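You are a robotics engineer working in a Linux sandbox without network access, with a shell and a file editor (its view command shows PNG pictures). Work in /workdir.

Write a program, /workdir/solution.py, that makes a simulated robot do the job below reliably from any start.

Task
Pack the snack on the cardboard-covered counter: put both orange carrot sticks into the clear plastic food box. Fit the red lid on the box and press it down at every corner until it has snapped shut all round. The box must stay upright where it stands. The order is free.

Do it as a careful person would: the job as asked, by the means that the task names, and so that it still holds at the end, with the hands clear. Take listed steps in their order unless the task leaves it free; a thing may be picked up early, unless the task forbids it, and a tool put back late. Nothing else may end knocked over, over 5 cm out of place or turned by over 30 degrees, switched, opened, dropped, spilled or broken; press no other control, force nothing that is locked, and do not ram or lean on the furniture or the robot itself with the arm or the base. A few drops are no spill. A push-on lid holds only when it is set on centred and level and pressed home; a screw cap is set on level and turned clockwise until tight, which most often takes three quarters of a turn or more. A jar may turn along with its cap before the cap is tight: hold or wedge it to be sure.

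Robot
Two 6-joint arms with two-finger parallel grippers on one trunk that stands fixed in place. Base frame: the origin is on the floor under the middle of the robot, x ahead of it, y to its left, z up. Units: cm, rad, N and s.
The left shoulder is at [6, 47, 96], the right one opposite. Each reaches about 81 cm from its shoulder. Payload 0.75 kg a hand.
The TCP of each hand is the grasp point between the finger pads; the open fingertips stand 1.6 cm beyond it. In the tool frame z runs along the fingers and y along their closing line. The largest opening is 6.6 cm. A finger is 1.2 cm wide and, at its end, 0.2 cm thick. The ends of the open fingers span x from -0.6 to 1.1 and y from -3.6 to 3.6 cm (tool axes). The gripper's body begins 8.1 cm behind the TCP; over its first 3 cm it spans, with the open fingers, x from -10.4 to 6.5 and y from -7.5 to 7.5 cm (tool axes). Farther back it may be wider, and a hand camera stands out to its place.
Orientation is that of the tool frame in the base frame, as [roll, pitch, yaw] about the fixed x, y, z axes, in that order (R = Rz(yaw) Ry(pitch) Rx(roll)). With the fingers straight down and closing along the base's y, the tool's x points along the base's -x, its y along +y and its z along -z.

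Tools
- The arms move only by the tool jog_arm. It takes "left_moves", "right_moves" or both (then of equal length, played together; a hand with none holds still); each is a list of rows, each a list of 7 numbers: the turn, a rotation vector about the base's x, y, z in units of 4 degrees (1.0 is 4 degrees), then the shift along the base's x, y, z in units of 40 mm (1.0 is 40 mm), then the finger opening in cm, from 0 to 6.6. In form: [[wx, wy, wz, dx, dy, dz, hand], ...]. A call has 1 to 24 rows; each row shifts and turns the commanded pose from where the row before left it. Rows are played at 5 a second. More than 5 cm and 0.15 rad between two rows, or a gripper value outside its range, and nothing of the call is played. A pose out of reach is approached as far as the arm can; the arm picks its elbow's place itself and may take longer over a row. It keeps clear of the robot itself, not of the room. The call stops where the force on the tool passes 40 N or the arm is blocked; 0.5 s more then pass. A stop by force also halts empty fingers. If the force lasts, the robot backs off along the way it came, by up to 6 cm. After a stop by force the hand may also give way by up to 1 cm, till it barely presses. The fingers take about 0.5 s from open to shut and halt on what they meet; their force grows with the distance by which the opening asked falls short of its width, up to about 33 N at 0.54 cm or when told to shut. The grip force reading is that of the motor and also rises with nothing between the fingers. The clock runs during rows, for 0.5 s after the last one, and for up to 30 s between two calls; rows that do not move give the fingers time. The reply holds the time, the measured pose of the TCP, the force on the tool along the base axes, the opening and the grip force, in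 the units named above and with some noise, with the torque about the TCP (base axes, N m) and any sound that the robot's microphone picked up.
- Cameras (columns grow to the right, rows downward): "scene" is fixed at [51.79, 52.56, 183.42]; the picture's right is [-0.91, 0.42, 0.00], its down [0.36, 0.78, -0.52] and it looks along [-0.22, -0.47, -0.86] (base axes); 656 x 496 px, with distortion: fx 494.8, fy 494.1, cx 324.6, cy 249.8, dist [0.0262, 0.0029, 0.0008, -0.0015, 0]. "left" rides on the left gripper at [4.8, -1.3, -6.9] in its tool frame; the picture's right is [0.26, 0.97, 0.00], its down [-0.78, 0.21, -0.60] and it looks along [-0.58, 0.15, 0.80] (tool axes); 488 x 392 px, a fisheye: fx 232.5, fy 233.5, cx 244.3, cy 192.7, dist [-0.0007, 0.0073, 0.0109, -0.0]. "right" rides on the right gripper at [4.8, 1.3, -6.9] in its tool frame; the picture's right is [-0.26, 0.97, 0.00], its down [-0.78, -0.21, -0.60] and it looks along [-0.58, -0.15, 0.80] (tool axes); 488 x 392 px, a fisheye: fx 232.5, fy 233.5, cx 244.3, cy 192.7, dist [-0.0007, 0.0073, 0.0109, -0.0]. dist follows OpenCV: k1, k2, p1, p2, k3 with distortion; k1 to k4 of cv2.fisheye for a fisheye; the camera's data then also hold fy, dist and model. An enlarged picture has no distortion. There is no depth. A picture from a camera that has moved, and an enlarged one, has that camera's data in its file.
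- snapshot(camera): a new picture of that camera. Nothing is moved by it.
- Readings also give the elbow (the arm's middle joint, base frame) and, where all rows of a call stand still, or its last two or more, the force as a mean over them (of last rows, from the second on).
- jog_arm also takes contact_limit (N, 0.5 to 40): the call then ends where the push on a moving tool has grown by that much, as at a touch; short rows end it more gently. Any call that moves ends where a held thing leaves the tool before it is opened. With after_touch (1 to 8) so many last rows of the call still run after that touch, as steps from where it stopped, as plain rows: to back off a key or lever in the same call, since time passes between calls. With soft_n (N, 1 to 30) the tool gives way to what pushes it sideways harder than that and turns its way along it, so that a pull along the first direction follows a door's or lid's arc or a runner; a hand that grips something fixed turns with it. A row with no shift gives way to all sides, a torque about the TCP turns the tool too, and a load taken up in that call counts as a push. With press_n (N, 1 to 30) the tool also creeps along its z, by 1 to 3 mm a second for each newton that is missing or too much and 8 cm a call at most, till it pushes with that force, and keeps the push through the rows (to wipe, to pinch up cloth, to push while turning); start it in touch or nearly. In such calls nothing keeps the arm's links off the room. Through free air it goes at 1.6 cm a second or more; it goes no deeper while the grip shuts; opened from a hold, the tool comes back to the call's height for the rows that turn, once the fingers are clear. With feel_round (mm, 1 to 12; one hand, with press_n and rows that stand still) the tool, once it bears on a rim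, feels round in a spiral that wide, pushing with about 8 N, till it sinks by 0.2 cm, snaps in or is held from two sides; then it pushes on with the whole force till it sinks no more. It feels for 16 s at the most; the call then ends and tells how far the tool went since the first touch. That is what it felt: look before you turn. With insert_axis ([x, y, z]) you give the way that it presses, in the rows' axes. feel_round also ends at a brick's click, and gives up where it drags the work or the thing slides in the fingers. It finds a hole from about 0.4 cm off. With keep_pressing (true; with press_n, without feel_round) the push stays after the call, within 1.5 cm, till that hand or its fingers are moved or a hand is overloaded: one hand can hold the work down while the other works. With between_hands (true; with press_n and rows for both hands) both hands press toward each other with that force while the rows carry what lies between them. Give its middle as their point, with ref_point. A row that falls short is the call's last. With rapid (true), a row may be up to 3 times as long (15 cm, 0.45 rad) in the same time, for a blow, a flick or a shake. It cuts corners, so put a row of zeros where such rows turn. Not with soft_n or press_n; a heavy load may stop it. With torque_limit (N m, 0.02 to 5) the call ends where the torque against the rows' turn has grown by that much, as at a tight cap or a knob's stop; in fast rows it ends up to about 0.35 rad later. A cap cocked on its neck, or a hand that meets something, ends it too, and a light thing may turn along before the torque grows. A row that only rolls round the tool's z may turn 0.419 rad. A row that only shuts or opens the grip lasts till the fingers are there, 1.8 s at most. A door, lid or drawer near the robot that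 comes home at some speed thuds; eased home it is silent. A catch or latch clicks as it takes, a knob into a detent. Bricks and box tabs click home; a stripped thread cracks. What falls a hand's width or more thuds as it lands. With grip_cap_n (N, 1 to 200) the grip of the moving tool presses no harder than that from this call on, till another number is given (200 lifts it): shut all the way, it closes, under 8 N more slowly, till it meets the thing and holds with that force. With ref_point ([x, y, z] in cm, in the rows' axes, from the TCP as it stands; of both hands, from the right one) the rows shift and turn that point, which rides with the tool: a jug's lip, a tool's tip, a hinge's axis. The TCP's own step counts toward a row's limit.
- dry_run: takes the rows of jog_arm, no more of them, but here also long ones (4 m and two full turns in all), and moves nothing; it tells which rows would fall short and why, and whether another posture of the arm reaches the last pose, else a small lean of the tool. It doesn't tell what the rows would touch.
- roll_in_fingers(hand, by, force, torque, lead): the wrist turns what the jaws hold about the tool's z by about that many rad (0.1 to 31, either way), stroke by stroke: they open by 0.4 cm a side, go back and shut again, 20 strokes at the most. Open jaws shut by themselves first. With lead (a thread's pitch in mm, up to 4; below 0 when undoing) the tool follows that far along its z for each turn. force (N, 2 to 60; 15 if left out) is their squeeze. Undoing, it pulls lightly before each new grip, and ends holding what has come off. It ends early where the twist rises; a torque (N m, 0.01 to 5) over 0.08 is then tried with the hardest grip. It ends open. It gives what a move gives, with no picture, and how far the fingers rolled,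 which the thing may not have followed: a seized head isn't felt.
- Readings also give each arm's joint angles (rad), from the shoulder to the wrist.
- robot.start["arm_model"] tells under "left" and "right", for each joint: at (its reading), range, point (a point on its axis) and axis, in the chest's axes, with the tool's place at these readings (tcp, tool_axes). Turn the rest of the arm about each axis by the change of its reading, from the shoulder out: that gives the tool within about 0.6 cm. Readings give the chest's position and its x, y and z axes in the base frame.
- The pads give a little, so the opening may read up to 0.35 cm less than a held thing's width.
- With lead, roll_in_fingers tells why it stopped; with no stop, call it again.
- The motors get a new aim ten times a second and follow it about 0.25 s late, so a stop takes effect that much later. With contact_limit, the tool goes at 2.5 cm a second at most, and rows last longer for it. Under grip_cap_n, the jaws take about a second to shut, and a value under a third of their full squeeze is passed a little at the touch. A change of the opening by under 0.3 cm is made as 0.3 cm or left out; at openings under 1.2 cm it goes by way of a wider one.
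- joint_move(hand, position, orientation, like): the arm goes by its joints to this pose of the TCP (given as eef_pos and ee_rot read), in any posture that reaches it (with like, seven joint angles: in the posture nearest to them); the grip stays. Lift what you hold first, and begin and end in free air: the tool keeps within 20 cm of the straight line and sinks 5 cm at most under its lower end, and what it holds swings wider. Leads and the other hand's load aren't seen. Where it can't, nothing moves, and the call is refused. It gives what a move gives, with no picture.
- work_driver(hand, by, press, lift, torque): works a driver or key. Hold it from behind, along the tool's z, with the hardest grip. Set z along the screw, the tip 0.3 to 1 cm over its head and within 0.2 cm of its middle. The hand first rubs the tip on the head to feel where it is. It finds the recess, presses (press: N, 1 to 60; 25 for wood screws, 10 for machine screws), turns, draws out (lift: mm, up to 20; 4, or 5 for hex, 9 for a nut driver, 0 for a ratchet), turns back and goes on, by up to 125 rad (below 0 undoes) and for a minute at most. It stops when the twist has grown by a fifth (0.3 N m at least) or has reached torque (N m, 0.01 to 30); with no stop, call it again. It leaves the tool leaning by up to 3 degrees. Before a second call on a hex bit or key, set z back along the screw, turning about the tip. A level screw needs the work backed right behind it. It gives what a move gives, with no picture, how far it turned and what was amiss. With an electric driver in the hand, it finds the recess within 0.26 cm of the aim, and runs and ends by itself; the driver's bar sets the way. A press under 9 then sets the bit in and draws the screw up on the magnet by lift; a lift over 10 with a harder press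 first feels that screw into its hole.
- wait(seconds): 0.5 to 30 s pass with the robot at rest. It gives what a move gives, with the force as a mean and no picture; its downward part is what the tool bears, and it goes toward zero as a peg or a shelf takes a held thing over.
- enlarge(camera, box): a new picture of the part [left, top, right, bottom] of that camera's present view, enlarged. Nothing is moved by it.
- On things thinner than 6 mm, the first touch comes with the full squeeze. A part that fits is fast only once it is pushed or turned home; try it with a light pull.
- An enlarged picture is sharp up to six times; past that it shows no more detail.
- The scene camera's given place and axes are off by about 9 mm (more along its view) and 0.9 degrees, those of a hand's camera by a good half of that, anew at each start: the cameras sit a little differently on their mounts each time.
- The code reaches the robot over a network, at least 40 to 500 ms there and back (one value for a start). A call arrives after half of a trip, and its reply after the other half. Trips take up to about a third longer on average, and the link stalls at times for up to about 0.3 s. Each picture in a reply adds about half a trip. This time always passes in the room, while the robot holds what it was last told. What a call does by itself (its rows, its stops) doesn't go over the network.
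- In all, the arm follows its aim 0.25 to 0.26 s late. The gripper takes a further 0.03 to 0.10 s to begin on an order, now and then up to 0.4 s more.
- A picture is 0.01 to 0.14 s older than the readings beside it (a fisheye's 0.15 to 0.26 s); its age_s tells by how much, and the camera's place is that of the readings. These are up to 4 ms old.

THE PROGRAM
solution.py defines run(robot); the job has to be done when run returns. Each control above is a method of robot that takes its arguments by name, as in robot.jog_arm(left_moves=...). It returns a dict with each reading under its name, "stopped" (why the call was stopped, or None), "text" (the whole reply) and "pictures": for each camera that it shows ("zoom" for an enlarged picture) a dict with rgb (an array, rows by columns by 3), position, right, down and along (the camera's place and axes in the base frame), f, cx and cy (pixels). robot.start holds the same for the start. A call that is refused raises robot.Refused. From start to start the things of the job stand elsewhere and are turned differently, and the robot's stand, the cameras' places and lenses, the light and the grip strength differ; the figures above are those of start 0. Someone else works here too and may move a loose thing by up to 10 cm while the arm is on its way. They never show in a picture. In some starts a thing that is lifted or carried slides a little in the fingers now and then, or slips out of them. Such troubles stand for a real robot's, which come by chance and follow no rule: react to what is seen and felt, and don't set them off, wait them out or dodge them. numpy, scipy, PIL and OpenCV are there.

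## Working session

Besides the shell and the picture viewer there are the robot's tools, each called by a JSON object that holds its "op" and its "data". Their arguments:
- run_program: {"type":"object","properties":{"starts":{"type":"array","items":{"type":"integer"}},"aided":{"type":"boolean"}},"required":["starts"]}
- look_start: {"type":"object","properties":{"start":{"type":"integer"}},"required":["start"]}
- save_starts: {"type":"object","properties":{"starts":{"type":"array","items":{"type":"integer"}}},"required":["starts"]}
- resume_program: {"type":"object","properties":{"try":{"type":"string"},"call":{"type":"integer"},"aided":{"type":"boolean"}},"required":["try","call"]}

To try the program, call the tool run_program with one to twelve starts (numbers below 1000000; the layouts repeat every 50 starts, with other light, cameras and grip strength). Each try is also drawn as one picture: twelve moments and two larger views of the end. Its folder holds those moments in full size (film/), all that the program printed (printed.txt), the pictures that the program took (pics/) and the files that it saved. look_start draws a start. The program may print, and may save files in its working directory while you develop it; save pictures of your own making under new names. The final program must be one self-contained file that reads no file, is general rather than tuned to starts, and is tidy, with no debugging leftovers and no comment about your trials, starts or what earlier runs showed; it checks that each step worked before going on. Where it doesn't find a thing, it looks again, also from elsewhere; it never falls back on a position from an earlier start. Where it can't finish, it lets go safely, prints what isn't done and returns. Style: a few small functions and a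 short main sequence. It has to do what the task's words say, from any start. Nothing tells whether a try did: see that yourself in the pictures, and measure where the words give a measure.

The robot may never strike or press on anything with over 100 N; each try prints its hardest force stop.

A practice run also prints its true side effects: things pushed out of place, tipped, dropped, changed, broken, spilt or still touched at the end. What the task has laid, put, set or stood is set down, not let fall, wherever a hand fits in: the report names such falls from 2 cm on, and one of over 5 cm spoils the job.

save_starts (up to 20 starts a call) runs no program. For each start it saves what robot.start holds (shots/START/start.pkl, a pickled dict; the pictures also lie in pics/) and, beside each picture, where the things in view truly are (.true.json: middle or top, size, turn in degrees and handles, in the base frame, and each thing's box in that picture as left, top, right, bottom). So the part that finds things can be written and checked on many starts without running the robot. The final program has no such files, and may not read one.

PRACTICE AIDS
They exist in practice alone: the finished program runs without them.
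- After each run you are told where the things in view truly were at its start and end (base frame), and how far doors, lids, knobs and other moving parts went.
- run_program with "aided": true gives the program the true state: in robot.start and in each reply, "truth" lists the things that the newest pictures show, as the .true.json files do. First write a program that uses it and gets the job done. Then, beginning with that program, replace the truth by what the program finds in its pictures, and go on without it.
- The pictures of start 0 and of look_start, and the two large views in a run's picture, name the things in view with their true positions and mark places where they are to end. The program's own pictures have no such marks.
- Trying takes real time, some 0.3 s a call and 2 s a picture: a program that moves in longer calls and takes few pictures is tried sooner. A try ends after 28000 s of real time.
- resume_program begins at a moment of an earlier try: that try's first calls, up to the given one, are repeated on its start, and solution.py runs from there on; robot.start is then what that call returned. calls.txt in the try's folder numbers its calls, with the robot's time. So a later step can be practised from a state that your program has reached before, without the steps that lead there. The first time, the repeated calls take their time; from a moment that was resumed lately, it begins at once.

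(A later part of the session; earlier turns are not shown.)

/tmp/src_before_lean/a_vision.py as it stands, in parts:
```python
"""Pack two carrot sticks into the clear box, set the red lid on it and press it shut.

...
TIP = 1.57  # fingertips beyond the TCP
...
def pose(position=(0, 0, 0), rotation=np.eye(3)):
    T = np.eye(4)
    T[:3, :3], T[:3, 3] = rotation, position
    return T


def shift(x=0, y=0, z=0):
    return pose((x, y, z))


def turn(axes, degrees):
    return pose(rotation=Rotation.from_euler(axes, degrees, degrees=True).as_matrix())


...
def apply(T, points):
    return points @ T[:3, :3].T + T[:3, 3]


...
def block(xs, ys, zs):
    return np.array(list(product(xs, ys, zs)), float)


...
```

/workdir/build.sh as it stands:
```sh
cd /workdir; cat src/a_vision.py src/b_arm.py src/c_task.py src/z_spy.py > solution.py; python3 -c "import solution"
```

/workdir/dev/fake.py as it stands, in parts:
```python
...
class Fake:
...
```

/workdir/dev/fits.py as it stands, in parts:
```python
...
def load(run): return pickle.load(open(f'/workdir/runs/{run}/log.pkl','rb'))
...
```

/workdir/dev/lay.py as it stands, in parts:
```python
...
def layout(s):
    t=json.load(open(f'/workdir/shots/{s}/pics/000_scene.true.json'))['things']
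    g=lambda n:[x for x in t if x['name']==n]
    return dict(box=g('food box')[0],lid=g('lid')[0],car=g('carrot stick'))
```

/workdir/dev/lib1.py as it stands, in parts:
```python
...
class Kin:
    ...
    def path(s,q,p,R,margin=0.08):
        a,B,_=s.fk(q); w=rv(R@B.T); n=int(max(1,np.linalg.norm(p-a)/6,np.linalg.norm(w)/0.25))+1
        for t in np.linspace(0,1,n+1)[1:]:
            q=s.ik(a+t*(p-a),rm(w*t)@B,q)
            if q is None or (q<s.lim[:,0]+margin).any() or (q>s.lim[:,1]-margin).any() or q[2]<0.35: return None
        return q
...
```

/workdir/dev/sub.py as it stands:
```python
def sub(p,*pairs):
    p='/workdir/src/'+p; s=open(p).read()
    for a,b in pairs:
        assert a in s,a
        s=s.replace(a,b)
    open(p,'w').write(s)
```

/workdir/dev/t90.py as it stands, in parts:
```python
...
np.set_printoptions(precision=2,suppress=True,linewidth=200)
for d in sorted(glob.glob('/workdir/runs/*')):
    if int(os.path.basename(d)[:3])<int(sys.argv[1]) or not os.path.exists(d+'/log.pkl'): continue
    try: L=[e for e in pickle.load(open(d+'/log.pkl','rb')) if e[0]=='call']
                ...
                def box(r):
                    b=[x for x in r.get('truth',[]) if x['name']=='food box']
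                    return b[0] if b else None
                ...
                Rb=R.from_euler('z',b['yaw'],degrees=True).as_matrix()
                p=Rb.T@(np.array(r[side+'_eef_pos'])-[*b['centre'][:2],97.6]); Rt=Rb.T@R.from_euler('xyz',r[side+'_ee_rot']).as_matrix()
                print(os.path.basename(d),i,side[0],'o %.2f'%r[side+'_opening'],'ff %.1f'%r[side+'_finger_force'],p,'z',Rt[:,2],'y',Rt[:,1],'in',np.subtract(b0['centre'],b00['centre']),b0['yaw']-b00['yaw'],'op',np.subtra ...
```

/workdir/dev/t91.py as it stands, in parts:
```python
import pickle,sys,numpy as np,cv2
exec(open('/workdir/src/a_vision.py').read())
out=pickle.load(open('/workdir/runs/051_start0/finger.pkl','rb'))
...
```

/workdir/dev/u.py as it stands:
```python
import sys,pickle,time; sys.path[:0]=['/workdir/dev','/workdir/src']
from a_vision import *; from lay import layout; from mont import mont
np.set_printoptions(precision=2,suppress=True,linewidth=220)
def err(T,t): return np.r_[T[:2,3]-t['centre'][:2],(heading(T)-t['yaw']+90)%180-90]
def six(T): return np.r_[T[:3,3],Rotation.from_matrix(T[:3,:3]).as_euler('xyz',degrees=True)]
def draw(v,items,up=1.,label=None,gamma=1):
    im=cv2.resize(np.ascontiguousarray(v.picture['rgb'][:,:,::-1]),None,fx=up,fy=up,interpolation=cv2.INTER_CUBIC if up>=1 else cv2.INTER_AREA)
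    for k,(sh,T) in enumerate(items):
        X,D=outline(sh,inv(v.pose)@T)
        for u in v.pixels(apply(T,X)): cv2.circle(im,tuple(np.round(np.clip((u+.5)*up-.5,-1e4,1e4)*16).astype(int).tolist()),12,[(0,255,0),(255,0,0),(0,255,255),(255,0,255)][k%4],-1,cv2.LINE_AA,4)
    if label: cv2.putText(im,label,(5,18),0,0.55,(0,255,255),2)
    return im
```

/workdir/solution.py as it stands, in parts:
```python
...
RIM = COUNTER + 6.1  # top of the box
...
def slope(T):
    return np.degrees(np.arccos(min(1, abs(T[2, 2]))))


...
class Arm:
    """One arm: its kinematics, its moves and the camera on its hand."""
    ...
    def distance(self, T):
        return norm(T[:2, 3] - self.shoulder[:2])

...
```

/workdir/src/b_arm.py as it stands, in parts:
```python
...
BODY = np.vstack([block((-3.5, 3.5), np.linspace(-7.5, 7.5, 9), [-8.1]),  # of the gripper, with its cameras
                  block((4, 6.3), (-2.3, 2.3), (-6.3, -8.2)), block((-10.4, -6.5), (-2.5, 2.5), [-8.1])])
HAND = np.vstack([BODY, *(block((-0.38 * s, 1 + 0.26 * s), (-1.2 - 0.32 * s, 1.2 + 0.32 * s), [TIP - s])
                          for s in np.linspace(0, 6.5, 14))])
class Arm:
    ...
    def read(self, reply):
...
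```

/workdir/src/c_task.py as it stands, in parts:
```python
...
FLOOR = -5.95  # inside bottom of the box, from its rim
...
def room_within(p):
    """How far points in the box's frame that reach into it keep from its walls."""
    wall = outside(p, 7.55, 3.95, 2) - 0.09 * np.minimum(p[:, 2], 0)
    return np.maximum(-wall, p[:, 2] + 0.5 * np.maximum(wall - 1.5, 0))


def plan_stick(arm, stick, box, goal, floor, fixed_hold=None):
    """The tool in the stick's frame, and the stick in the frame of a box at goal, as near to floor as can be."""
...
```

View /workdir/v/a.png

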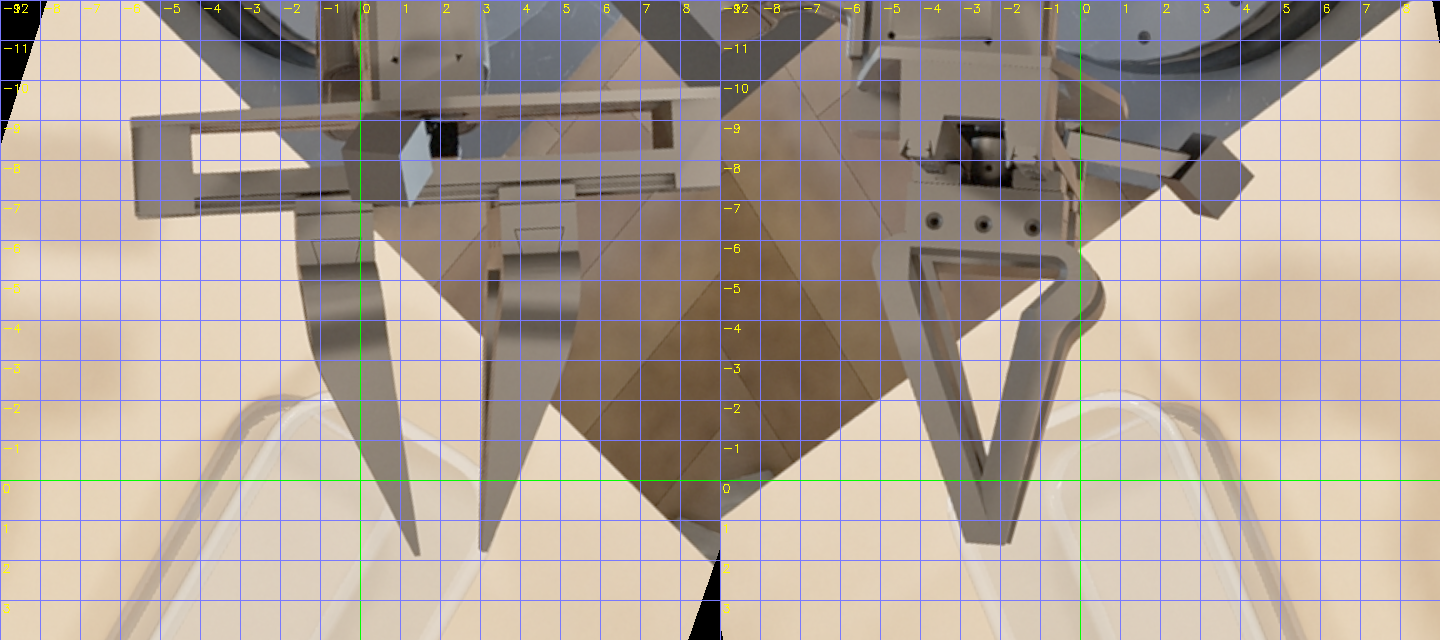

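```bash
cd /workdir; cat > dev/t92.py <<'E'
import sys,pickle,glob,os
import numpy as np
exec(open('/workdir/src/a_vision.py').read())
R=Rotation
np.set_printoptions(precision=2,suppress=True,linewidth=200)
def fing(o):
    return np.vstack([block((-0.33*s,1+0.3*s+0.5*np.exp(-(s-6.2)**2)),np.array([-1,1])*(o/2+0.1+min(0.49*s,1.67+0.15*s,2.7)),[TIP-s]) for s in np.linspace(0,8,81)])
rows=[]
for d in sorted(glob.glob('/workdir/runs/*')):
    if int(os.path.basename(d)[:3])<int(sys.argv[1]) or not os.path.exists(d+'/log.pkl'): continue
    try: L=[e for e in pickle.load(open(d+'/log.pkl','rb')) if e[0]=='call']
    except Exception as e: continue
    for i,e in enumerate(L):
        if e[1]!='jog_arm': continue
        for side in ('left','right'):
            m=e[2].get(side+'_moves')
            if m and abs(m[-1][6]-2.1)<1e-6 and not np.any(np.array(m)[:,:6]) :
                r=e[3]; b=[x for x in r.get('truth',[]) if x['name']=='food box']
                if not b or i+2>=len(L): continue
                b=b[0]; B=shift(*b['centre'][:2],97.6)@turn('z',b['yaw'])
                T=inv(B)@pose(r[side+'_eef_pos'],R.from_euler('xyz',r[side+'_ee_rot']).as_matrix())
                p=apply(T,fing(r[side+'_opening'])); p=p[p[:,2]<0]
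                w=((p[:,1]-0.09*p[:,2]).max()+(-p[:,1]-0.09*p[:,2]).max())/2
                st=lambda r:[(x['centre'][2],x['tilt']) for x in r.get('truth',[]) if x['name']=='carrot stick' and norm(np.subtract(x['centre'],b['centre']))<7]
                rows.append((r[side+'_opening'],os.path.basename(d),'W0 %.2f'%w,'z %.2f'%T[2,3],T[:3,2],st(L[i-1][3]),st(L[i+1][3])))
for r in sorted(rows,key=lambda r:r[0]): print(*r)
E
python3 dev/t92.py 30
```

```text
1.71 050_start133 W0 3.81 z -2.69 [ 0.37  0.34 -0.87] [(93.5, 22)] [(98.3, 1)]
1.73 042_start108 W0 3.69 z -4.23 [ 0.12  0.05 -0.99] [(92.5, 3)] [(92.4, 0)]
1.74 043_start106 W0 3.59 z -4.08 [-0.06  0.01 -1.  ] [(92.5, 1)] [(92.4, 0)]
1.92 050_start136 W0 3.69 z -4.06 [ 0.19 -0.03 -0.98] [(92.5, 1)] [(92.4, 0)]
1.93 043_start122 W0 3.98 z -4.09 [-0.44 -0.29 -0.85] [(92.7, 18)] [(92.4, 0)]
1.94 043_start126 W0 3.88 z -4.25 [-0.33  0.23 -0.92] [(92.6, 14)] [(92.4, 0)]
1.95 042_start116 W0 3.85 z -3.93 [-0.37  0.18 -0.91] [(92.5, 11)] [(92.4, 0)]
1.98 042_start124 W0 3.65 z -4.11 [-0.01  0.02 -1.  ] [(92.4, 0)] [(92.4, 0)]
1.98 043_start117 W0 3.65 z -3.94 [-0.01  0.04 -1.  ] [(92.4, 0)] [(92.4, 0)]
1.98 050_start130 W0 3.70 z -4.05 [-0.17  0.05 -0.98] [(92.5, 3)] [(92.4, 0)]
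1.99 042_start119 W0 3.63 z -3.86 [-0.04 -0.04 -1.  ] [(92.5, 2)] [(92.4, 0)]
1.99 042_start119 W0 3.68 z -3.80 [-0.02 -0.13 -0.99] [(92.4, 1), (93.5, 8)] [(92.5, 90), (93.6, 0)]
2.02 050_start138 W0 3.77 z -3.98 [ 0.15 -0.15 -0.98] [(92.7, 11)] [(92.4, 0)]
2.03 043_start109 W0 3.28 z -2.79 [-0.07 -0.06 -1.  ] [(92.4, 0), (93.5, 0)] [(92.4, 0), (92.5, 90)]
2.04 043_start109 W0 3.65 z -3.89 [-0.07 -0.07 -1.  ] [(92.4, 0)] [(92.4, 0)]
2.04 050_start134 W0 3.81 z -3.83 [-0.15 -0.04 -0.99] [(92.5, 4)] [(92.4, 0)]
2.05 042_start104 W0 3.71 z -3.83 [-0.14  0.09 -0.99] [(92.5, 4)] [(92.4, 0)]
2.05 042_start116 W0 3.62 z -3.03 [-0.23  0.19 -0.96] [(93.5, 16), (92.4, 0)] [(92.5, 90), (92.4, 0)]
2.05 043_start126 W0 3.76 z -2.84 [-0.19  0.28 -0.94] [(92.7, 13), (93.7, 21)] [(92.4, 0), (92.5, 90)]
2.05 050_start131 W0 3.65 z -4.16 [-0.01  0.01 -1.  ] [(92.5, 3)] [(92.4, 0)]
2.06 042_start122 W0 4.12 z -4.04 [-0.43 -0.26 -0.86] [(92.7, 19)] [(92.4, 0)]
2.06 043_start122 W0 3.88 z -3.91 [ 0.15 -0.34 -0.93] [(93.7, 23), (92.4, 2)] [(93.5, 0), (92.4, 0)]
2.06 043_start123 W0 3.76 z -4.48 [-0.02  0.04 -1.  ] [(92.5, 2)] [(92.4, 0)]
2.06 043_start123 W0 3.70 z -4.05 [-0.04  0.04 -1.  ] [(92.4, 1), (93.5, 2)] [(92.4, 0), (93.5, 0)]
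2.07 042_start106 W0 3.73 z -3.82 [-0.08  0.01 -1.  ] [(92.4, 1)] [(92.4, 0)]
2.07 042_start106 W0 3.44 z -2.99 [-0.06 -0.   -1.  ] [(93.5, 0), (92.4, 0)] [(93.5, 0), (92.4, 0)]
2.07 042_start112 W0 3.70 z -4.09 [ 0.09 -0.03 -1.  ] [(92.4, 0)] [(92.4, 0)]
2.07 042_start112 W0 3.13 z -2.34 [ 0.09 -0.04 -1.  ] [(93.5, 1), (92.4, 0)] [(93.5, 0), (92.4, 0)]
2.07 043_start106 W0 3.47 z -3.03 [-0.04 -0.   -1.  ] [(93.5, 0), (92.4, 0)] [(93.5, 0), (92.4, 0)]
2.07 050_start127 W0 3.92 z -2.45 [ 0.29  0.36 -0.89] [(93.8, 30)] [(92.4, 0)]
2.07 050_start127 W0 3.61 z -1.84 [ 0.18  0.37 -0.91] [(92.5, 0), (94.3, 29)] [(92.4, 0), (92.4, 0)]
2.07 050_start132 W0 3.89 z -3.34 [ 0.39  0.3  -0.87] [(92.8, 18)] [(92.4, 0)]
2.07 050_start132 W0 3.71 z -3.69 [ 0.04  0.29 -0.96] [(94.0, 18), (92.4, 1)] [(93.5, 0), (92.4, 0)]
2.07 050_start136 W0 3.61 z -3.06 [ 0.23 -0.03 -0.97] [(93.5, 2), (92.4, 0)] [(92.5, 90), (92.4, 0)]
2.07 050_start137 W0 3.74 z -3.59 [ 0.01  0.3  -0.95] [(92.7, 15)] [(92.4, 0)]
2.07 050_start137 W0 3.69 z -3.05 [-0.16  0.28 -0.95] [(93.4, 18), (92.4, 1)] [(92.5, 90), (92.4, 0)]
2.07 050_start138 W0 3.86 z -4.05 [ 0.12 -0.1  -0.99] [(92.4, 2), (93.5, 8)] [(92.5, 90), (93.6, 0)]
2.08 042_start114 W0 3.71 z -3.84 [ 0.09  0.01 -1.  ] [(92.4, 1)] [(92.4, 0)]
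2.08 042_start114 W0 3.65 z -3.66 [ 0.1   0.02 -0.99] [(92.4, 1), (93.5, 1)] [(92.5, 90), (93.6, 0)]
2.08 043_start114 W0 3.70 z -3.88 [ 0.07  0.01 -1.  ] [(92.4, 0)] [(92.4, 0)]
2.08 043_start120 W0 3.79 z -3.88 [ 0.07  0.19 -0.98] [(92.5, 9)] [(92.4, 0)]
2.08 043_start120 W0 3.57 z -3.13 [ 0.11  0.17 -0.98] [(92.5, 5), (93.6, 7)] [(92.4, 0), (93.5, 0)]
2.08 043_start125 W0 3.70 z -3.86 [-0.02 -0.03 -1.  ] [(92.5, 1)] [(92.4, 0)]
2.08 043_start125 W0 3.29 z -2.79 [-0.01 -0.04 -1.  ] [(92.4, 1), (93.5, 1)] [(92.4, 0), (93.5, 0)]
2.08 050_start128 W0 3.66 z -4.03 [-0.02  0.06 -1.  ] [(92.5, 2)] [(92.4, 0)]
2.08 050_start130 W0 3.60 z -3.11 [-0.2  -0.03 -0.98] [(92.4, 0), (93.5, 1)] [(92.5, 90), (92.5, 90)]
2.08 050_start134 W0 3.87 z -3.83 [-0.18  0.   -0.98] [(92.4, 1), (93.5, 2)] [(92.4, 0), (93.5, 0)]
2.09 042_start104 W0 3.52 z -2.87 [-0.17  0.05 -0.98] [(93.5, 1), (92.4, 0)] [(92.5, 90), (92.4, 0)]
2.09 042_start108 W0 3.59 z -3.25 [-0.01  0.02 -1.  ] [(93.5, 2), (92.4, 0)] [(92.5, 90), (92.4, 0)]
2.09 042_start110 W0 3.72 z -3.55 [ 0.25  0.05 -0.97] [(92.5, 4)] [(92.4, 0)]
2.09 042_start110 W0 3.52 z -2.40 [ 0.3   0.01 -0.95] [(92.4, 2), (93.5, 3)] [(92.4, 0), (93.5, 0)]
2.09 043_start111 W0 3.51 z -2.47 [-0.27  0.05 -0.96] [(92.4, 1), (93.5, 1)] [(92.4, 0), (92.5, 90)]
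2.09 050_start128 W0 3.24 z -2.64 [-0.04  0.07 -1.  ] [(92.4, 1), (93.5, 3)] [(92.4, 0), (92.5, 90)]
2.09 050_start129 W0 3.94 z -3.49 [ 0.31 -0.33 -0.89] [(93.1, 18)] [(92.4, 0)]
2.09 050_start129 W0 3.31 z -1.57 [ 0.36 -0.33 -0.87] [(92.4, 0), (94.8, 18)] [(92.4, 0), (93.5, 0)]
2.09 050_start131 W0 3.70 z -4.15 [-0.01  0.03 -1.  ] [(92.4, 1), (93.5, 2)] [(92.4, 0), (93.5, 0)]
2.1 042_start124 W0 3.25 z -2.64 [ 0.    0.03 -1.  ] [(92.4, 0), (93.5, 0)] [(92.4, 0), (93.5, 0)]
2.1 043_start111 W0 3.80 z -3.82 [-0.14 -0.06 -0.99] [(92.5, 6)] [(92.4, 0)]
2.1 043_start114 W0 3.33 z -2.79 [ 0.09  0.01 -1.  ] [(92.4, 1), (93.6, 1)] [(92.4, 0), (93.5, 0)]
2.1 043_start117 W0 3.53 z -3.25 [-0.    0.06 -1.  ] [(92.4, 0), (93.5, 1)] [(92.4, 0), (93.5, 0)]
2.11 050_start135 W0 3.73 z -3.95 [-0.05 -0.01 -1.  ] [(92.6, 2)] [(92.4, 0)]
2.11 050_start135 W0 3.67 z -3.50 [ 0.04 -0.01 -1.  ] [(92.4, 0), (93.5, 0)] [(92.4, 0), (93.5, 0)]
```

```bash
cd /workdir; ls shots | wc -l; ls shots | tr '\n' ' '; ls shots/0 shots/0/pics; grep -l plan_stick dev/*.py; cat dev/fits.py | head -30; cat dev/t80.py
```

```text
80
0 1 10 100 101 102 103 104 105 106 107 108 109 11 110 111 112 113 114 115 116 117 118 119 12 120 121 122 123 124 125 126 127 128 129 13 130 131 132 133 134 135 136 137 138 139 14 15 16 17 18 19 2 20 21 22 23 24 25 26 27 28 29 3 30 31 32 33 34 35 36 37 38 39 4 5 6 7 8 9 shots/0:
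pics
start.pkl

shots/0/pics:
000_left.json
000_left.png
000_left.true.json
000_right.json
000_right.png
000_right.true.json
000_scene.json
000_scene.png
000_scene.true.json
dev/t19.py
dev/t26.py
dev/t27.py
from u import *
SH={'red':LID,'pale':BOX,'orange':CARROT,'dark':FINGERS}
def load(run): return pickle.load(open(f'/workdir/runs/{run}/log.pkl','rb'))
def views(e):
    out=[]
    for p,T in zip(e[2]['pictures'],e[2]['poses']):
        v=View(p); v.pose=T.copy(); out.append(v)
    return out
if __name__=='__main__':
    L=load(sys.argv[1]); F=[e for e in L if e[0]=='fit']
    ns=[int(a) for a in sys.argv[2].split(',')] if len(sys.argv)>2 else None
    if ns is None:
        for i,e in enumerate(F): print(i,e[1],e[2]['n'],six(e[3][0]),'%.2f'%e[3][1],e[2]['reach'])
    else:
        ims=[]
        for i in ns:
            e=F[i]
            for v in views(e):
                up=float(sys.argv[3]) if len(sys.argv)>3 else 1.3
                ims.append(draw(v,[(SH[e[1]],e[3][0])],up*488/v.picture['rgb'].shape[1],f'{i} n{e[2]["n"]} q{e[3][1]:.2f}'))
        mont(ims,int(sys.argv[4]) if len(sys.argv)>4 else 2,'/workdir/v/a.png') if False else None
        h=max(i.shape[0] for i in ims); w=max(i.shape[1] for i in ims); c=int(sys.argv[4]) if len(sys.argv)>4 else 2
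        M=np.zeros((h*((len(ims)+c-1)//c),w*c,3),np.uint8)
        for k,i in enumerate(ims): M[k//c*h:k//c*h+i.shape[0],k%c*w:k%c*w+i.shape[1]]=i
        cv2.imwrite('/workdir/v/a.png',M)
import sys,pickle,time,numpy as np,io,contextlib,os
sys.path[:0]=['/workdir','/workdir/dev']
import solution as S; from fake import Fake; from lay import layout
from solution import *
from multiprocessing import Pool
S.cv2.setNumThreads(1)
F=Fake(0); arm=S.Arm(F,'right')
def table(lid,box):
    out=[]
    for swing,along,flip,e0,e1 in product((0,10,-10,20,-20,28,-28),(0,2,-2,3.5,-3.5),(180,0),(0,180),(0,180)):
        hold,start,end=lid_hold(swing,along,flip),lid@turn('z',e0),box@turn('z',e1)
        way=[end@T@hold for T in hooking(arm,end)]
        tools=[start@hold@shift(z=-5),start@hold,raised(start@hold,9),raised(way[0],3),way[0],end@hold]
        body=np.vstack([apply(T,BODY) for T in tools])
        st=max(map(arm.stretch,tools)); room=room_around(box,body).min(); z=body[:,2].min()-COUNTER
        if st>59.5 or room<0 or z<-3: continue
        m=[]
        for part in (tools[:2],tools[3:]):
            q,miss=arm.posture(part[0],0.05)
            Q,ms=arm.trace(q,part,4,0.0); Q=np.array(Q)
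            m+=[Q[:,4].min(),3.05-np.abs(Q[:,5]).max(),max(ms)]
        if max(m[2],m[5])<0.3: out.append(((swing,along,flip,e0,e1),st,room,z,m,arm.follows(tools)))
    return out
def one(n):
    L=layout(n); b=L['box']; l=L['lid']
    box=shift(*b['centre'][:2],RIM)@turn('z',b['yaw']); lid=shift(*l['centre'][:2],94.2)@turn('z',90)
    return n,b['centre'][:2],b['yaw']%180,l['centre'][:2],table(lid,box)
if __name__=='__main__':
    N=sorted({int(s) for s in os.listdir('/workdir/shots') if int(s)<40})
    R=Pool(2).map(one,N); pickle.dump(R,open('/tmp/t80.pkl','wb'))
    for n,b,y,l,t in R:
        ok=[r for r in t if r[1]<58.2 and r[2]>2 and r[3]>-1 and min(r[4][0],r[4][3])>.2 and min(r[4][1],r[4][4])>.15]
        ok.sort(key=lambda r:(not r[5],abs(r[0][0])/5+abs(r[0][1])+(r[0][2]==0)))
        r=ok[0] if ok else None
        print(n,b,y,l,len(ok),r and (r[0],'st %.1f room %.1f z %.1f'%r[1:4],np.round(r[4],2)[[0,1,3,4]],r[5]))
```

```bash
cd /workdir; cat dev/lay.py; grep -n "HAND" src/*.py | cut -c1-200; cat > dev/t93.py <<'E'
import sys,pickle,time,numpy as np,io,contextlib,os
sys.path[:0]=['/workdir','/workdir/dev']
import solution as S; from fake import Fake; from lay import layout
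from solution import *
from multiprocessing import Pool
S.cv2.setNumThreads(1)
F=Fake(0); arms=[S.Arm(F,'left'),S.Arm(F,'right')]
def fing(o):
    return np.vstack([block((-0.33*s,1+0.3*s+0.5*np.exp(-(s-6.2)**2)),np.array([-1,1])*(o/2+0.1+min(0.49*s,1.67+0.15*s,2.7)),[TIP-s]) for s in np.linspace(0,8,81)])
def one(n):
    L=layout(n); b=L['box']; box=shift(*b['centre'][:2],RIM)@turn('z',b['yaw']); out=[]
    for k,s in enumerate(L['sticks']):
        st=shift(*s['centre'][:2],92.6)@turn('z',s['yaw'])
        arm=min(arms,key=lambda a:max(a.distance(st)+4,a.distance(box)))
        try:
            with contextlib.redirect_stdout(io.StringIO()): hold,laid=plan_stick(arm,st,box,box,FLOOR+(1.1 if k else 0.2))
            p=apply(laid@hold,fing(1.67)); p=p[p[:,2]<0]; w=((p[:,1]-0.09*p[:,2]).max()+(-p[:,1]-0.09*p[:,2]).max())/2
            out.append('%s d %.0f/%.0f fall %.2f W %.2f lean %2.0f'%(arm.side[0],arm.distance(box),arms[arm is arms[0]].distance(box),(laid@shift(z=-.55))[2,3]+5.2,w,slope(laid@hold)))
        except Trouble: out.append('%s d %.0f/%.0f NONE'%(arm.side[0],arm.distance(box),arms[arm is arms[0]].distance(box)))
    return arms[0].distance(box),n,b['centre'][:2],b['yaw']%180,out
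if __name__=='__main__':
    for r in sorted(Pool(2).map(one,range(40))): print(*r[1:])
E
sh build.sh; time python3 dev/t93.py
```

```text
import json,pickle,numpy as np
def layout(s):
    t=json.load(open(f'/workdir/shots/{s}/pics/000_scene.true.json'))['things']
    g=lambda n:[x for x in t if x['name']==n]
    return dict(box=g('food box')[0],lid=g('lid')[0],car=g('carrot stick'))
src/b_arm.py:10:HAND = np.vstack([BODY, *(block((-0.38 * s, 1 + 0.26 * s), (-1.2 - 0.32 * s, 1.2 + 0.32 * s), [TIP - s])
src/b_arm.py:30:        self.hull, self.source = HAND, None  # the hand with what it holds, and the tool's pose to put that back
src/b_arm.py:257:        self.hull = np.vstack([HAND, apply(inv(hold), np.vstack(shape.parts))])
src/b_arm.py:269:        self.hull, self.source = HAND, None
src/c_task.py:33:        taking = np.r_[57.6 - arm.stretch(pick), 4 - abs(x[0]), 2.8 - abs(x[2]) / 10, room_around(box, apply(pick, HAND)) - 1,
src/c_task.py:36:                       room_within(apply(laid @ hold, HAND)) - 0.7, room_within(apply(laid, STICK[::5])) - 0.6,
src/c_task.py:37:                       apply(laid, np.vstack([apply(hold, HAND), STICK[::5]]))[:, 2] - floor + 0.1]
src/c_task.py:361:                arm.hull, arm.source = HAND, Nonemultiprocessing.pool.RemoteTraceback: 
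"""
Traceback (most recent call last):
  File "/workdir/dev/t93.py", line 12, in one
    for k,s in enumerate(L['sticks']):
                         ~^^^^^^^^^^
KeyError: 'sticks'
"""

The above exception was the direct cause of the following exception:

Traceback (most recent call last):
  File "/workdir/dev/t93.py", line 22, in <module>
    for r in sorted(Pool(2).map(one,range(40))): print(*r[1:])
                    ~~~~~~~~~~~^^^^^^^^^^^^^^^
KeyError: 'sticks'

real	0m2.598s
user	0m1.501s
sys	0m0.150s
```

```bash
cd /workdir; sed -i "s/L\['sticks'\]/L['car']/" dev/t93.py; time python3 dev/t93.py > /tmp/t93_old.txt; cat /tmp/t93_old.txt | tr -d "[]',"
```

```text
24 33.1 7.5 148.0 l d 48/61 fall 0.00 W 3.46 lean  0 l d 48/61 fall 0.90 W 3.29 lean  0
12 35.2 5.0 26.0 l d 51/60 fall 0.00 W 3.46 lean  0 l d 51/60 fall 0.90 W 3.29 lean  0
23 36.9 4.5 138.0 l d 53/60 fall 0.00 W 3.46 lean  0 l d 53/60 fall 0.90 W 3.29 lean  0
25 43.1 9.7 161.0 l d 53/68 fall 0.00 W 3.46 lean  0 l d 53/68 fall 0.90 W 3.29 lean  0
6 41.2 7.4 105.0 l d 53/65 fall 0.00 W 3.46 lean  0 l d 53/65 fall 0.90 W 3.29 lean  0
17 41.6 6.5 96.0 l d 54/64 fall 0.00 W 3.46 lean  0 l d 54/64 fall 0.90 W 3.29 lean  0
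35 45.2 9.5 96.0 l d 54/69 fall 0.05 W 3.52 lean 11 l d 54/69 fall 0.90 W 3.29 lean  1
0 46.7 11.0 169.0 l d 54/71 fall 0.00 W 3.46 lean  0 l d 54/71 fall 0.90 W 3.29 lean  1
14 35.4 0.8 24.0 l d 55/56 fall 0.00 W 3.46 lean  0 l d 55/56 fall 0.90 W 3.31 lean  1
9 37.8 2.3 20.0 l d 55/59 fall 0.00 W 3.47 lean  0 l d 55/59 fall 0.90 W 3.31 lean  2
8 37.7 1.9 44.0 l d 55/58 fall 0.01 W 3.50 lean  2 l d 55/58 fall 0.90 W 3.30 lean  2
21 39.2 2.8 153.0 l d 55/60 fall 0.01 W 3.48 lean  2 l d 55/60 fall 0.90 W 3.35 lean  3
31 38.6 2.1 171.0 l d 55/59 fall 0.02 W 3.48 lean  3 l d 55/59 fall 0.90 W 3.33 lean  4
28 37.1 0.8 13.0 l d 56/57 fall 0.00 W 3.49 lean  5 l d 56/57 fall 0.90 W 3.31 lean  4
19 38.7 1.9 14.0 l d 56/59 fall 0.05 W 3.46 lean  2 l d 56/59 fall 0.90 W 3.31 lean  4
7 37.6 -0.3 92.0 l d 57/56 fall 0.05 W 3.50 lean  6 l d 57/56 fall 0.91 W 3.37 lean  7
18 33.5 -3.0 139.0 l d 57/52 fall 0.02 W 3.50 lean  6 l d 57/52 fall 0.91 W 3.37 lean  7
38 39.6 0.6 38.0 l d 57/58 fall 0.07 W 3.57 lean 12 l d 57/58 fall 0.97 W 3.26 lean  9
20 45.3 4.3 57.0 l d 58/65 fall 0.07 W 3.59 lean 13 l d 58/65 fall 0.97 W 3.39 lean 15
15 42.1 1.2 85.0 l d 58/60 fall 0.03 W 3.54 lean 10 l d 58/60 fall 0.92 W 3.40 lean 12
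4 41.0 0.3 151.0 l d 58/59 fall 0.03 W 3.54 lean  9 l d 58/59 fall 0.92 W 3.39 lean 10
39 44.9 3.4 163.0 l d 58/64 fall 0.03 W 3.54 lean 10 l d 58/64 fall 0.93 W 3.39 lean 11
34 40.7 -0.2 83.0 l d 59/58 fall 0.02 W 3.55 lean  9 l d 59/58 fall 0.96 W 3.39 lean 11
11 40.2 -0.8 89.0 l d 59/57 fall 0.02 W 3.55 lean  9 l d 59/57 fall 0.95 W 3.40 lean 12
37 40.6 -1.1 34.0 l d 59/57 fall 0.17 W 3.65 lean 17 l d 59/57 fall 1.04 W 3.29 lean 16
30 43.0 0.3 122.0 l d 60/60 fall 0.02 W 3.56 lean 12 l d 60/60 fall 0.92 W 3.41 lean 13
29 38.4 -3.8 25.0 l d 60/54 fall 0.47 W 3.55 lean 22 l d 60/54 fall 1.18 W 3.32 lean 18
36 40.8 -2.9 131.0 l d 61/56 fall 0.04 W 3.57 lean 13 l d 61/56 fall 0.93 W 3.44 lean 16
32 42.9 -1.7 45.0 l d 61/58 fall 0.47 W 3.72 lean 27 l d 61/58 fall 1.10 W 3.48 lean 26
16 33.5 -7.8 12.0 l d 61/48 fall 0.37 W 3.61 lean 22 l d 61/48 fall 1.10 W 3.56 lean 27
10 40.8 -3.8 92.0 l d 62/55 fall 0.06 W 3.60 lean 15 l d 62/55 fall 0.95 W 3.48 lean 19
22 43.9 -2.2 45.0 l d 62/59 fall 0.69 W 3.68 lean 34 l d 62/59 fall 1.46 W 3.28 lean 25
1 41.2 -4.4 11.0 l d 62/55 fall 0.38 W 3.74 lean 27 l d 62/55 fall 1.36 W 3.31 lean 22
5 45.4 -2.3 67.0 l d 63/60 fall 0.33 W 3.75 lean 28 l d 63/60 fall 1.12 W 3.57 lean 27
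3 46.3 -1.7 125.0 l d 63/61 fall 0.75 W 3.45 lean 16 l d 63/61 fall 0.94 W 3.51 lean 21
26 44.5 -3.7 3.0 l d 64/58 fall 0.38 W 3.74 lean 27 l d 64/58 fall 1.03 W 3.62 lean 31
33 48.0 -2.3 95.0 l d 65/61 fall 0.36 W 3.67 lean 24 l d 65/61 fall 1.03 W 3.59 lean 26
27 48.0 -3.7 85.0 l d 66/60 fall 0.78 W 3.57 lean 29 l d 66/60 fall 1.26 W 3.58 lean 30
2 47.1 -8.4 79.0 l d 69/56 fall 1.88 W 3.64 lean 40 l d 69/56 fall 2.89 W 2.21 lean 44
13 47.5 -9.7 160.0 l d 70/56 fall 2.12 W 3.48 lean 42 l d 70/56 fall 2.31 W 3.47 lean 42
real	0m52.403s
user	1m18.098s
sys	0m0.241s
```

```bash
cd /workdir; python3 - <<'E'
import sys; sys.path.insert(0,'dev')
from sub import sub
sub('b_arm.py',("""HAND = np.vstack([BODY, *(block((-0.38 * s, 1 + 0.26 * s), (-1.2 - 0.32 * s, 1.2 + 0.32 * s), [TIP - s])
                          for s in np.linspace(0, 6.5, 14))])
""","""HAND = np.vstack([BODY, *(block((-0.33 * s, 1 + 0.37 * s), np.multiply((-1, 1), min(0.95 + 0.49 * s, 2.6 + 0.15 * s)), [TIP - s])
                          for s in np.linspace(0, 7, 15))])  # with the fingers as they let go of a carrot stick
"""))
E
sh build.sh; python3 dev/t93.py | tr -d "[]',"
```

```text
24 33.1 7.5 148.0 l d 48/61 fall 0.57 W 3.15 lean  4 l d 48/61 fall 1.10 W 3.15 lean  4
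12 35.2 5.0 26.0 l d 51/60 fall 0.57 W 3.15 lean  4 l d 51/60 fall 1.10 W 3.15 lean  4
23 36.9 4.5 138.0 l d 53/60 fall 0.56 W 3.15 lean  4 l d 53/60 fall 1.10 W 3.15 lean  4
25 43.1 9.7 161.0 l d 53/68 fall 0.46 W 3.29 lean  0 l d 53/68 fall 1.10 W 3.15 lean  4
6 41.2 7.4 105.0 l d 53/65 fall 0.54 W 3.29 lean  0 l d 53/65 fall 1.11 W 3.15 lean  4
17 41.6 6.5 96.0 l d 54/64 fall 0.50 W 3.25 lean  8 l d 54/64 fall 1.10 W 3.15 lean  4
35 45.2 9.5 96.0 l d 54/69 fall 0.44 W 3.29 lean  0 l d 54/69 fall 1.10 W 3.15 lean  4
0 46.7 11.0 169.0 l d 54/71 fall 0.46 W 3.29 lean  0 l d 54/71 fall 1.10 W 3.15 lean  4
14 35.4 0.8 24.0 l d 55/56 fall 0.56 W 3.15 lean  4 l d 55/56 fall 1.10 W 3.15 lean  4
9 37.8 2.3 20.0 l d 55/59 fall 0.45 W 3.29 lean  0 l d 55/59 fall 1.10 W 3.15 lean  4
8 37.7 1.9 44.0 l d 55/58 fall 0.47 W 3.27 lean  1 l d 55/58 fall 1.10 W 3.15 lean  4
21 39.2 2.8 153.0 l d 55/60 fall 0.57 W 3.15 lean  4 l d 55/60 fall 1.21 W 3.04 lean  0
31 38.6 2.1 171.0 l d 55/59 fall 0.57 W 3.15 lean  4 l d 55/59 fall 1.20 W 3.07 lean  1
28 37.1 0.8 13.0 l d 56/57 fall 0.50 W 3.25 lean  8 l d 56/57 fall 1.09 W 3.15 lean  4
19 38.7 1.9 14.0 l d 56/59 fall 0.65 W 3.08 lean  0 l d 56/59 fall 1.09 W 3.15 lean  4
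7 37.6 -0.3 92.0 l d 57/56 fall 0.60 W 3.15 lean  4 l d 57/56 fall 1.07 W 3.15 lean  4
18 33.5 -3.0 139.0 l d 57/52 fall 0.50 W 3.32 lean  7 l d 57/52 fall 1.08 W 3.15 lean  4
38 39.6 0.6 38.0 l d 57/58 fall 0.56 W 3.22 lean 10 l d 57/58 fall 1.07 W 3.22 lean 10
20 45.3 4.3 57.0 l d 58/65 fall 0.53 W 3.23 lean  9 l d 58/65 fall 1.30 W 3.16 lean 14
15 42.1 1.2 85.0 l d 58/60 fall 0.51 W 3.32 lean  7 l d 58/60 fall 1.19 W 3.12 lean  7
4 41.0 0.3 151.0 l d 58/59 fall 0.54 W 3.25 lean  8 l d 58/59 fall 1.04 W 3.24 lean  6
39 44.9 3.4 163.0 l d 58/64 fall 0.49 W 3.29 lean  7 l d 58/64 fall 1.08 W 3.24 lean  7
34 40.7 -0.2 83.0 l d 59/58 fall 0.55 W 3.25 lean  9 l d 59/58 fall 1.28 W 3.12 lean  8
11 40.2 -0.8 89.0 l d 59/57 fall 0.57 W 3.25 lean  9 l d 59/57 fall 1.15 W 3.20 lean 10
37 40.6 -1.1 34.0 l d 59/57 fall 1.01 W 3.15 lean 18 l d 59/57 fall 1.28 W 3.25 lean 17
30 43.0 0.3 122.0 l d 60/60 fall 0.55 W 3.32 lean  9 l d 60/60 fall 1.11 W 3.29 lean 10
29 38.4 -3.8 25.0 l d 60/54 fall 0.84 W 3.17 lean 19 l d 60/54 fall 1.33 W 3.21 lean 20
36 40.8 -2.9 131.0 l d 61/56 fall 0.79 W 3.10 lean 12 l d 61/56 fall 1.40 W 3.10 lean 13
32 42.9 -1.7 45.0 l d 61/58 fall 0.84 W 3.27 lean 21 l d 61/58 fall 1.66 W 3.17 lean 25
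16 33.5 -7.8 12.0 l d 61/48 fall 1.16 W 3.31 lean 32 l d 61/48 fall 1.42 W 3.19 lean 22
10 40.8 -3.8 92.0 l d 62/55 fall 0.94 W 3.33 lean 20 l d 62/55 fall 1.32 W 3.13 lean 13
22 43.9 -2.2 45.0 l d 62/59 fall 1.15 W 3.35 lean 24 l d 62/59 fall 1.84 W 3.21 lean 28
1 41.2 -4.4 11.0 l d 62/55 fall 0.93 W 3.28 lean 23 l d 62/55 fall 1.43 W 3.19 lean 22
5 45.4 -2.3 67.0 l d 63/60 fall 1.18 W 3.07 lean 24 l d 63/60 fall 1.54 W 3.18 lean 24
3 46.3 -1.7 125.0 l d 63/61 fall 2.16 W 2.72 lean 17 l d 63/61 fall 2.22 W 2.12 lean 14
26 44.5 -3.7 3.0 l d 64/58 fall 1.19 W 3.19 lean 26 l d 64/58 fall 1.61 W 3.17 lean 27
33 48.0 -2.3 95.0 l d 65/61 fall 1.34 W 2.89 lean 23 l d 65/61 fall 1.95 W 2.68 lean 26
27 48.0 -3.7 85.0 l d 66/60 fall 1.83 W 1.84 lean  5 l d 66/60 fall 2.25 W 3.11 lean 30
2 47.1 -8.4 79.0 l d 69/56 fall 2.56 W 1.86 lean 39 l d 69/56 fall 2.80 W 2.44 lean 44
13 47.5 -9.7 160.0 l d 70/56 fall 2.95 W 0.43 lean 42 l d 70/56 fall 3.22 W 1.32 lean 42
```

```bash
cd /workdir; python3 - <<'E'
import sys; sys.path.insert(0,'dev')
from sub import sub
sub('c_task.py',("""    return np.maximum(-wall, p[:, 2] + 0.5 * np.maximum(wall - 1.5, 0))
""","""    gaps = np.array([-wall, p[:, 2] + 0.5 * np.maximum(wall - 1.5, 0)])
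    return norm(np.maximum(gaps, 0), axis=0) + np.minimum(gaps.max(0), 0)
"""),("room_within(apply(laid @ hold, HAND)) - 0.7,","room_within(apply(laid @ hold, HAND)) - 0.6,"))
E
sh build.sh; time python3 dev/t93.py | tr -d "[]',"
```

```text
24 33.1 7.5 148.0 l d 48/61 fall 0.30 W 3.39 lean  0 l d 48/61 fall 0.90 W 3.29 lean  0
12 35.2 5.0 26.0 l d 51/60 fall 0.30 W 3.39 lean  0 l d 51/60 fall 0.90 W 3.29 lean  0
23 36.9 4.5 138.0 l d 53/60 fall 0.30 W 3.39 lean  0 l d 53/60 fall 0.90 W 3.29 lean  0
25 43.1 9.7 161.0 l d 53/68 fall 0.30 W 3.39 lean  0 l d 53/68 fall 0.90 W 3.29 lean  0
6 41.2 7.4 105.0 l d 53/65 fall 0.32 W 3.39 lean  0 l d 53/65 fall 0.90 W 3.29 lean  0
17 41.6 6.5 96.0 l d 54/64 fall 0.35 W 3.39 lean  0 l d 54/64 fall 0.90 W 3.29 lean  0
35 45.2 9.5 96.0 l d 54/69 fall 0.27 W 3.39 lean  1 l d 54/69 fall 0.90 W 3.29 lean  1
0 46.7 11.0 169.0 l d 54/71 fall 0.30 W 3.39 lean  0 l d 54/71 fall 0.90 W 3.29 lean  1
14 35.4 0.8 24.0 l d 55/56 fall 0.35 W 3.38 lean  1 l d 55/56 fall 0.90 W 3.31 lean  2
9 37.8 2.3 20.0 l d 55/59 fall 0.30 W 3.39 lean  0 l d 55/59 fall 0.90 W 3.32 lean  2
8 37.7 1.9 44.0 l d 55/58 fall 0.30 W 3.38 lean  1 l d 55/58 fall 0.90 W 3.31 lean  3
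21 39.2 2.8 153.0 l d 55/60 fall 0.30 W 3.39 lean  0 l d 55/60 fall 0.90 W 3.34 lean  3
31 38.6 2.1 171.0 l d 55/59 fall 0.30 W 3.39 lean  0 l d 55/59 fall 0.90 W 3.35 lean  4
28 37.1 0.8 13.0 l d 56/57 fall 0.35 W 3.37 lean  8 l d 56/57 fall 0.91 W 3.34 lean  5
19 38.7 1.9 14.0 l d 56/59 fall 0.26 W 3.41 lean  3 l d 56/59 fall 0.91 W 3.34 lean  6
7 37.6 -0.3 92.0 l d 57/56 fall 0.28 W 3.39 lean  1 l d 57/56 fall 0.93 W 3.36 lean  7
18 33.5 -3.0 139.0 l d 57/52 fall 0.28 W 3.39 lean  1 l d 57/52 fall 0.93 W 3.36 lean  7
38 39.6 0.6 38.0 l d 57/58 fall 0.43 W 3.34 lean 10 l d 57/58 fall 0.94 W 3.31 lean 10
20 45.3 4.3 57.0 l d 58/65 fall 0.52 W 3.40 lean 13 l d 58/65 fall 0.98 W 3.33 lean 12
15 42.1 1.2 85.0 l d 58/60 fall 0.34 W 3.40 lean  6 l d 58/60 fall 0.94 W 3.34 lean 10
4 41.0 0.3 151.0 l d 58/59 fall 0.29 W 3.41 lean  5 l d 58/59 fall 0.96 W 3.37 lean  9
39 44.9 3.4 163.0 l d 58/64 fall 0.29 W 3.41 lean  6 l d 58/64 fall 0.96 W 3.36 lean  9
34 40.7 -0.2 83.0 l d 59/58 fall 0.38 W 3.36 lean  8 l d 59/58 fall 0.95 W 3.34 lean 11
11 40.2 -0.8 89.0 l d 59/57 fall 0.36 W 3.41 lean  7 l d 59/57 fall 0.97 W 3.36 lean 10
37 40.6 -1.1 34.0 l d 59/57 fall 0.52 W 3.36 lean 16 l d 59/57 fall 1.00 W 3.33 lean 17
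30 43.0 0.3 122.0 l d 60/60 fall 0.38 W 3.41 lean  8 l d 60/60 fall 0.97 W 3.37 lean 10
29 38.4 -3.8 25.0 l d 60/54 fall 0.59 W 3.33 lean 18 l d 60/54 fall 1.09 W 3.34 lean 19
36 40.8 -2.9 131.0 l d 61/56 fall 0.52 W 3.39 lean 13 l d 61/56 fall 1.02 W 3.37 lean 13
32 42.9 -1.7 45.0 l d 61/58 fall 0.71 W 3.34 lean 21 l d 61/58 fall 1.23 W 3.33 lean 22
16 33.5 -7.8 12.0 l d 61/48 fall 0.70 W 3.35 lean 21 l d 61/48 fall 1.21 W 3.33 lean 21
10 40.8 -3.8 92.0 l d 62/55 fall 0.86 W 3.36 lean 25 l d 62/55 fall 1.13 W 3.32 lean 18
22 43.9 -2.2 45.0 l d 62/59 fall 0.95 W 3.36 lean 24 l d 62/59 fall 1.48 W 3.32 lean 25
1 41.2 -4.4 11.0 l d 62/55 fall 0.81 W 3.35 lean 23 l d 62/55 fall 1.26 W 3.34 lean 22
5 45.4 -2.3 67.0 l d 63/60 fall 0.85 W 3.33 lean 23 l d 63/60 fall 1.32 W 3.34 lean 24
3 46.3 -1.7 125.0 l d 63/61 fall 0.96 W 3.41 lean 23 l d 63/61 fall 1.29 W 3.36 lean 20
26 44.5 -3.7 3.0 l d 64/58 fall 1.01 W 3.31 lean 26 l d 64/58 fall 1.45 W 3.30 lean 24
33 48.0 -2.3 95.0 l d 65/61 fall 0.98 W 3.33 lean 25 l d 65/61 fall 1.67 W 3.06 lean 27
27 48.0 -3.7 85.0 l d 66/60 fall 1.23 W 3.32 lean 29 l d 66/60 fall 1.61 W 3.37 lean 33
2 47.1 -8.4 79.0 l d 69/56 fall 2.23 W 3.58 lean 42 l d 69/56 fall 2.92 W 2.12 lean 46
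13 47.5 -9.7 160.0 l d 70/56 fall 2.37 W 2.47 lean 40 l d 70/56 fall 2.67 W 2.90 lean 43
real	0m41.862s
user	1m13.492s
sys	0m0.174s
```

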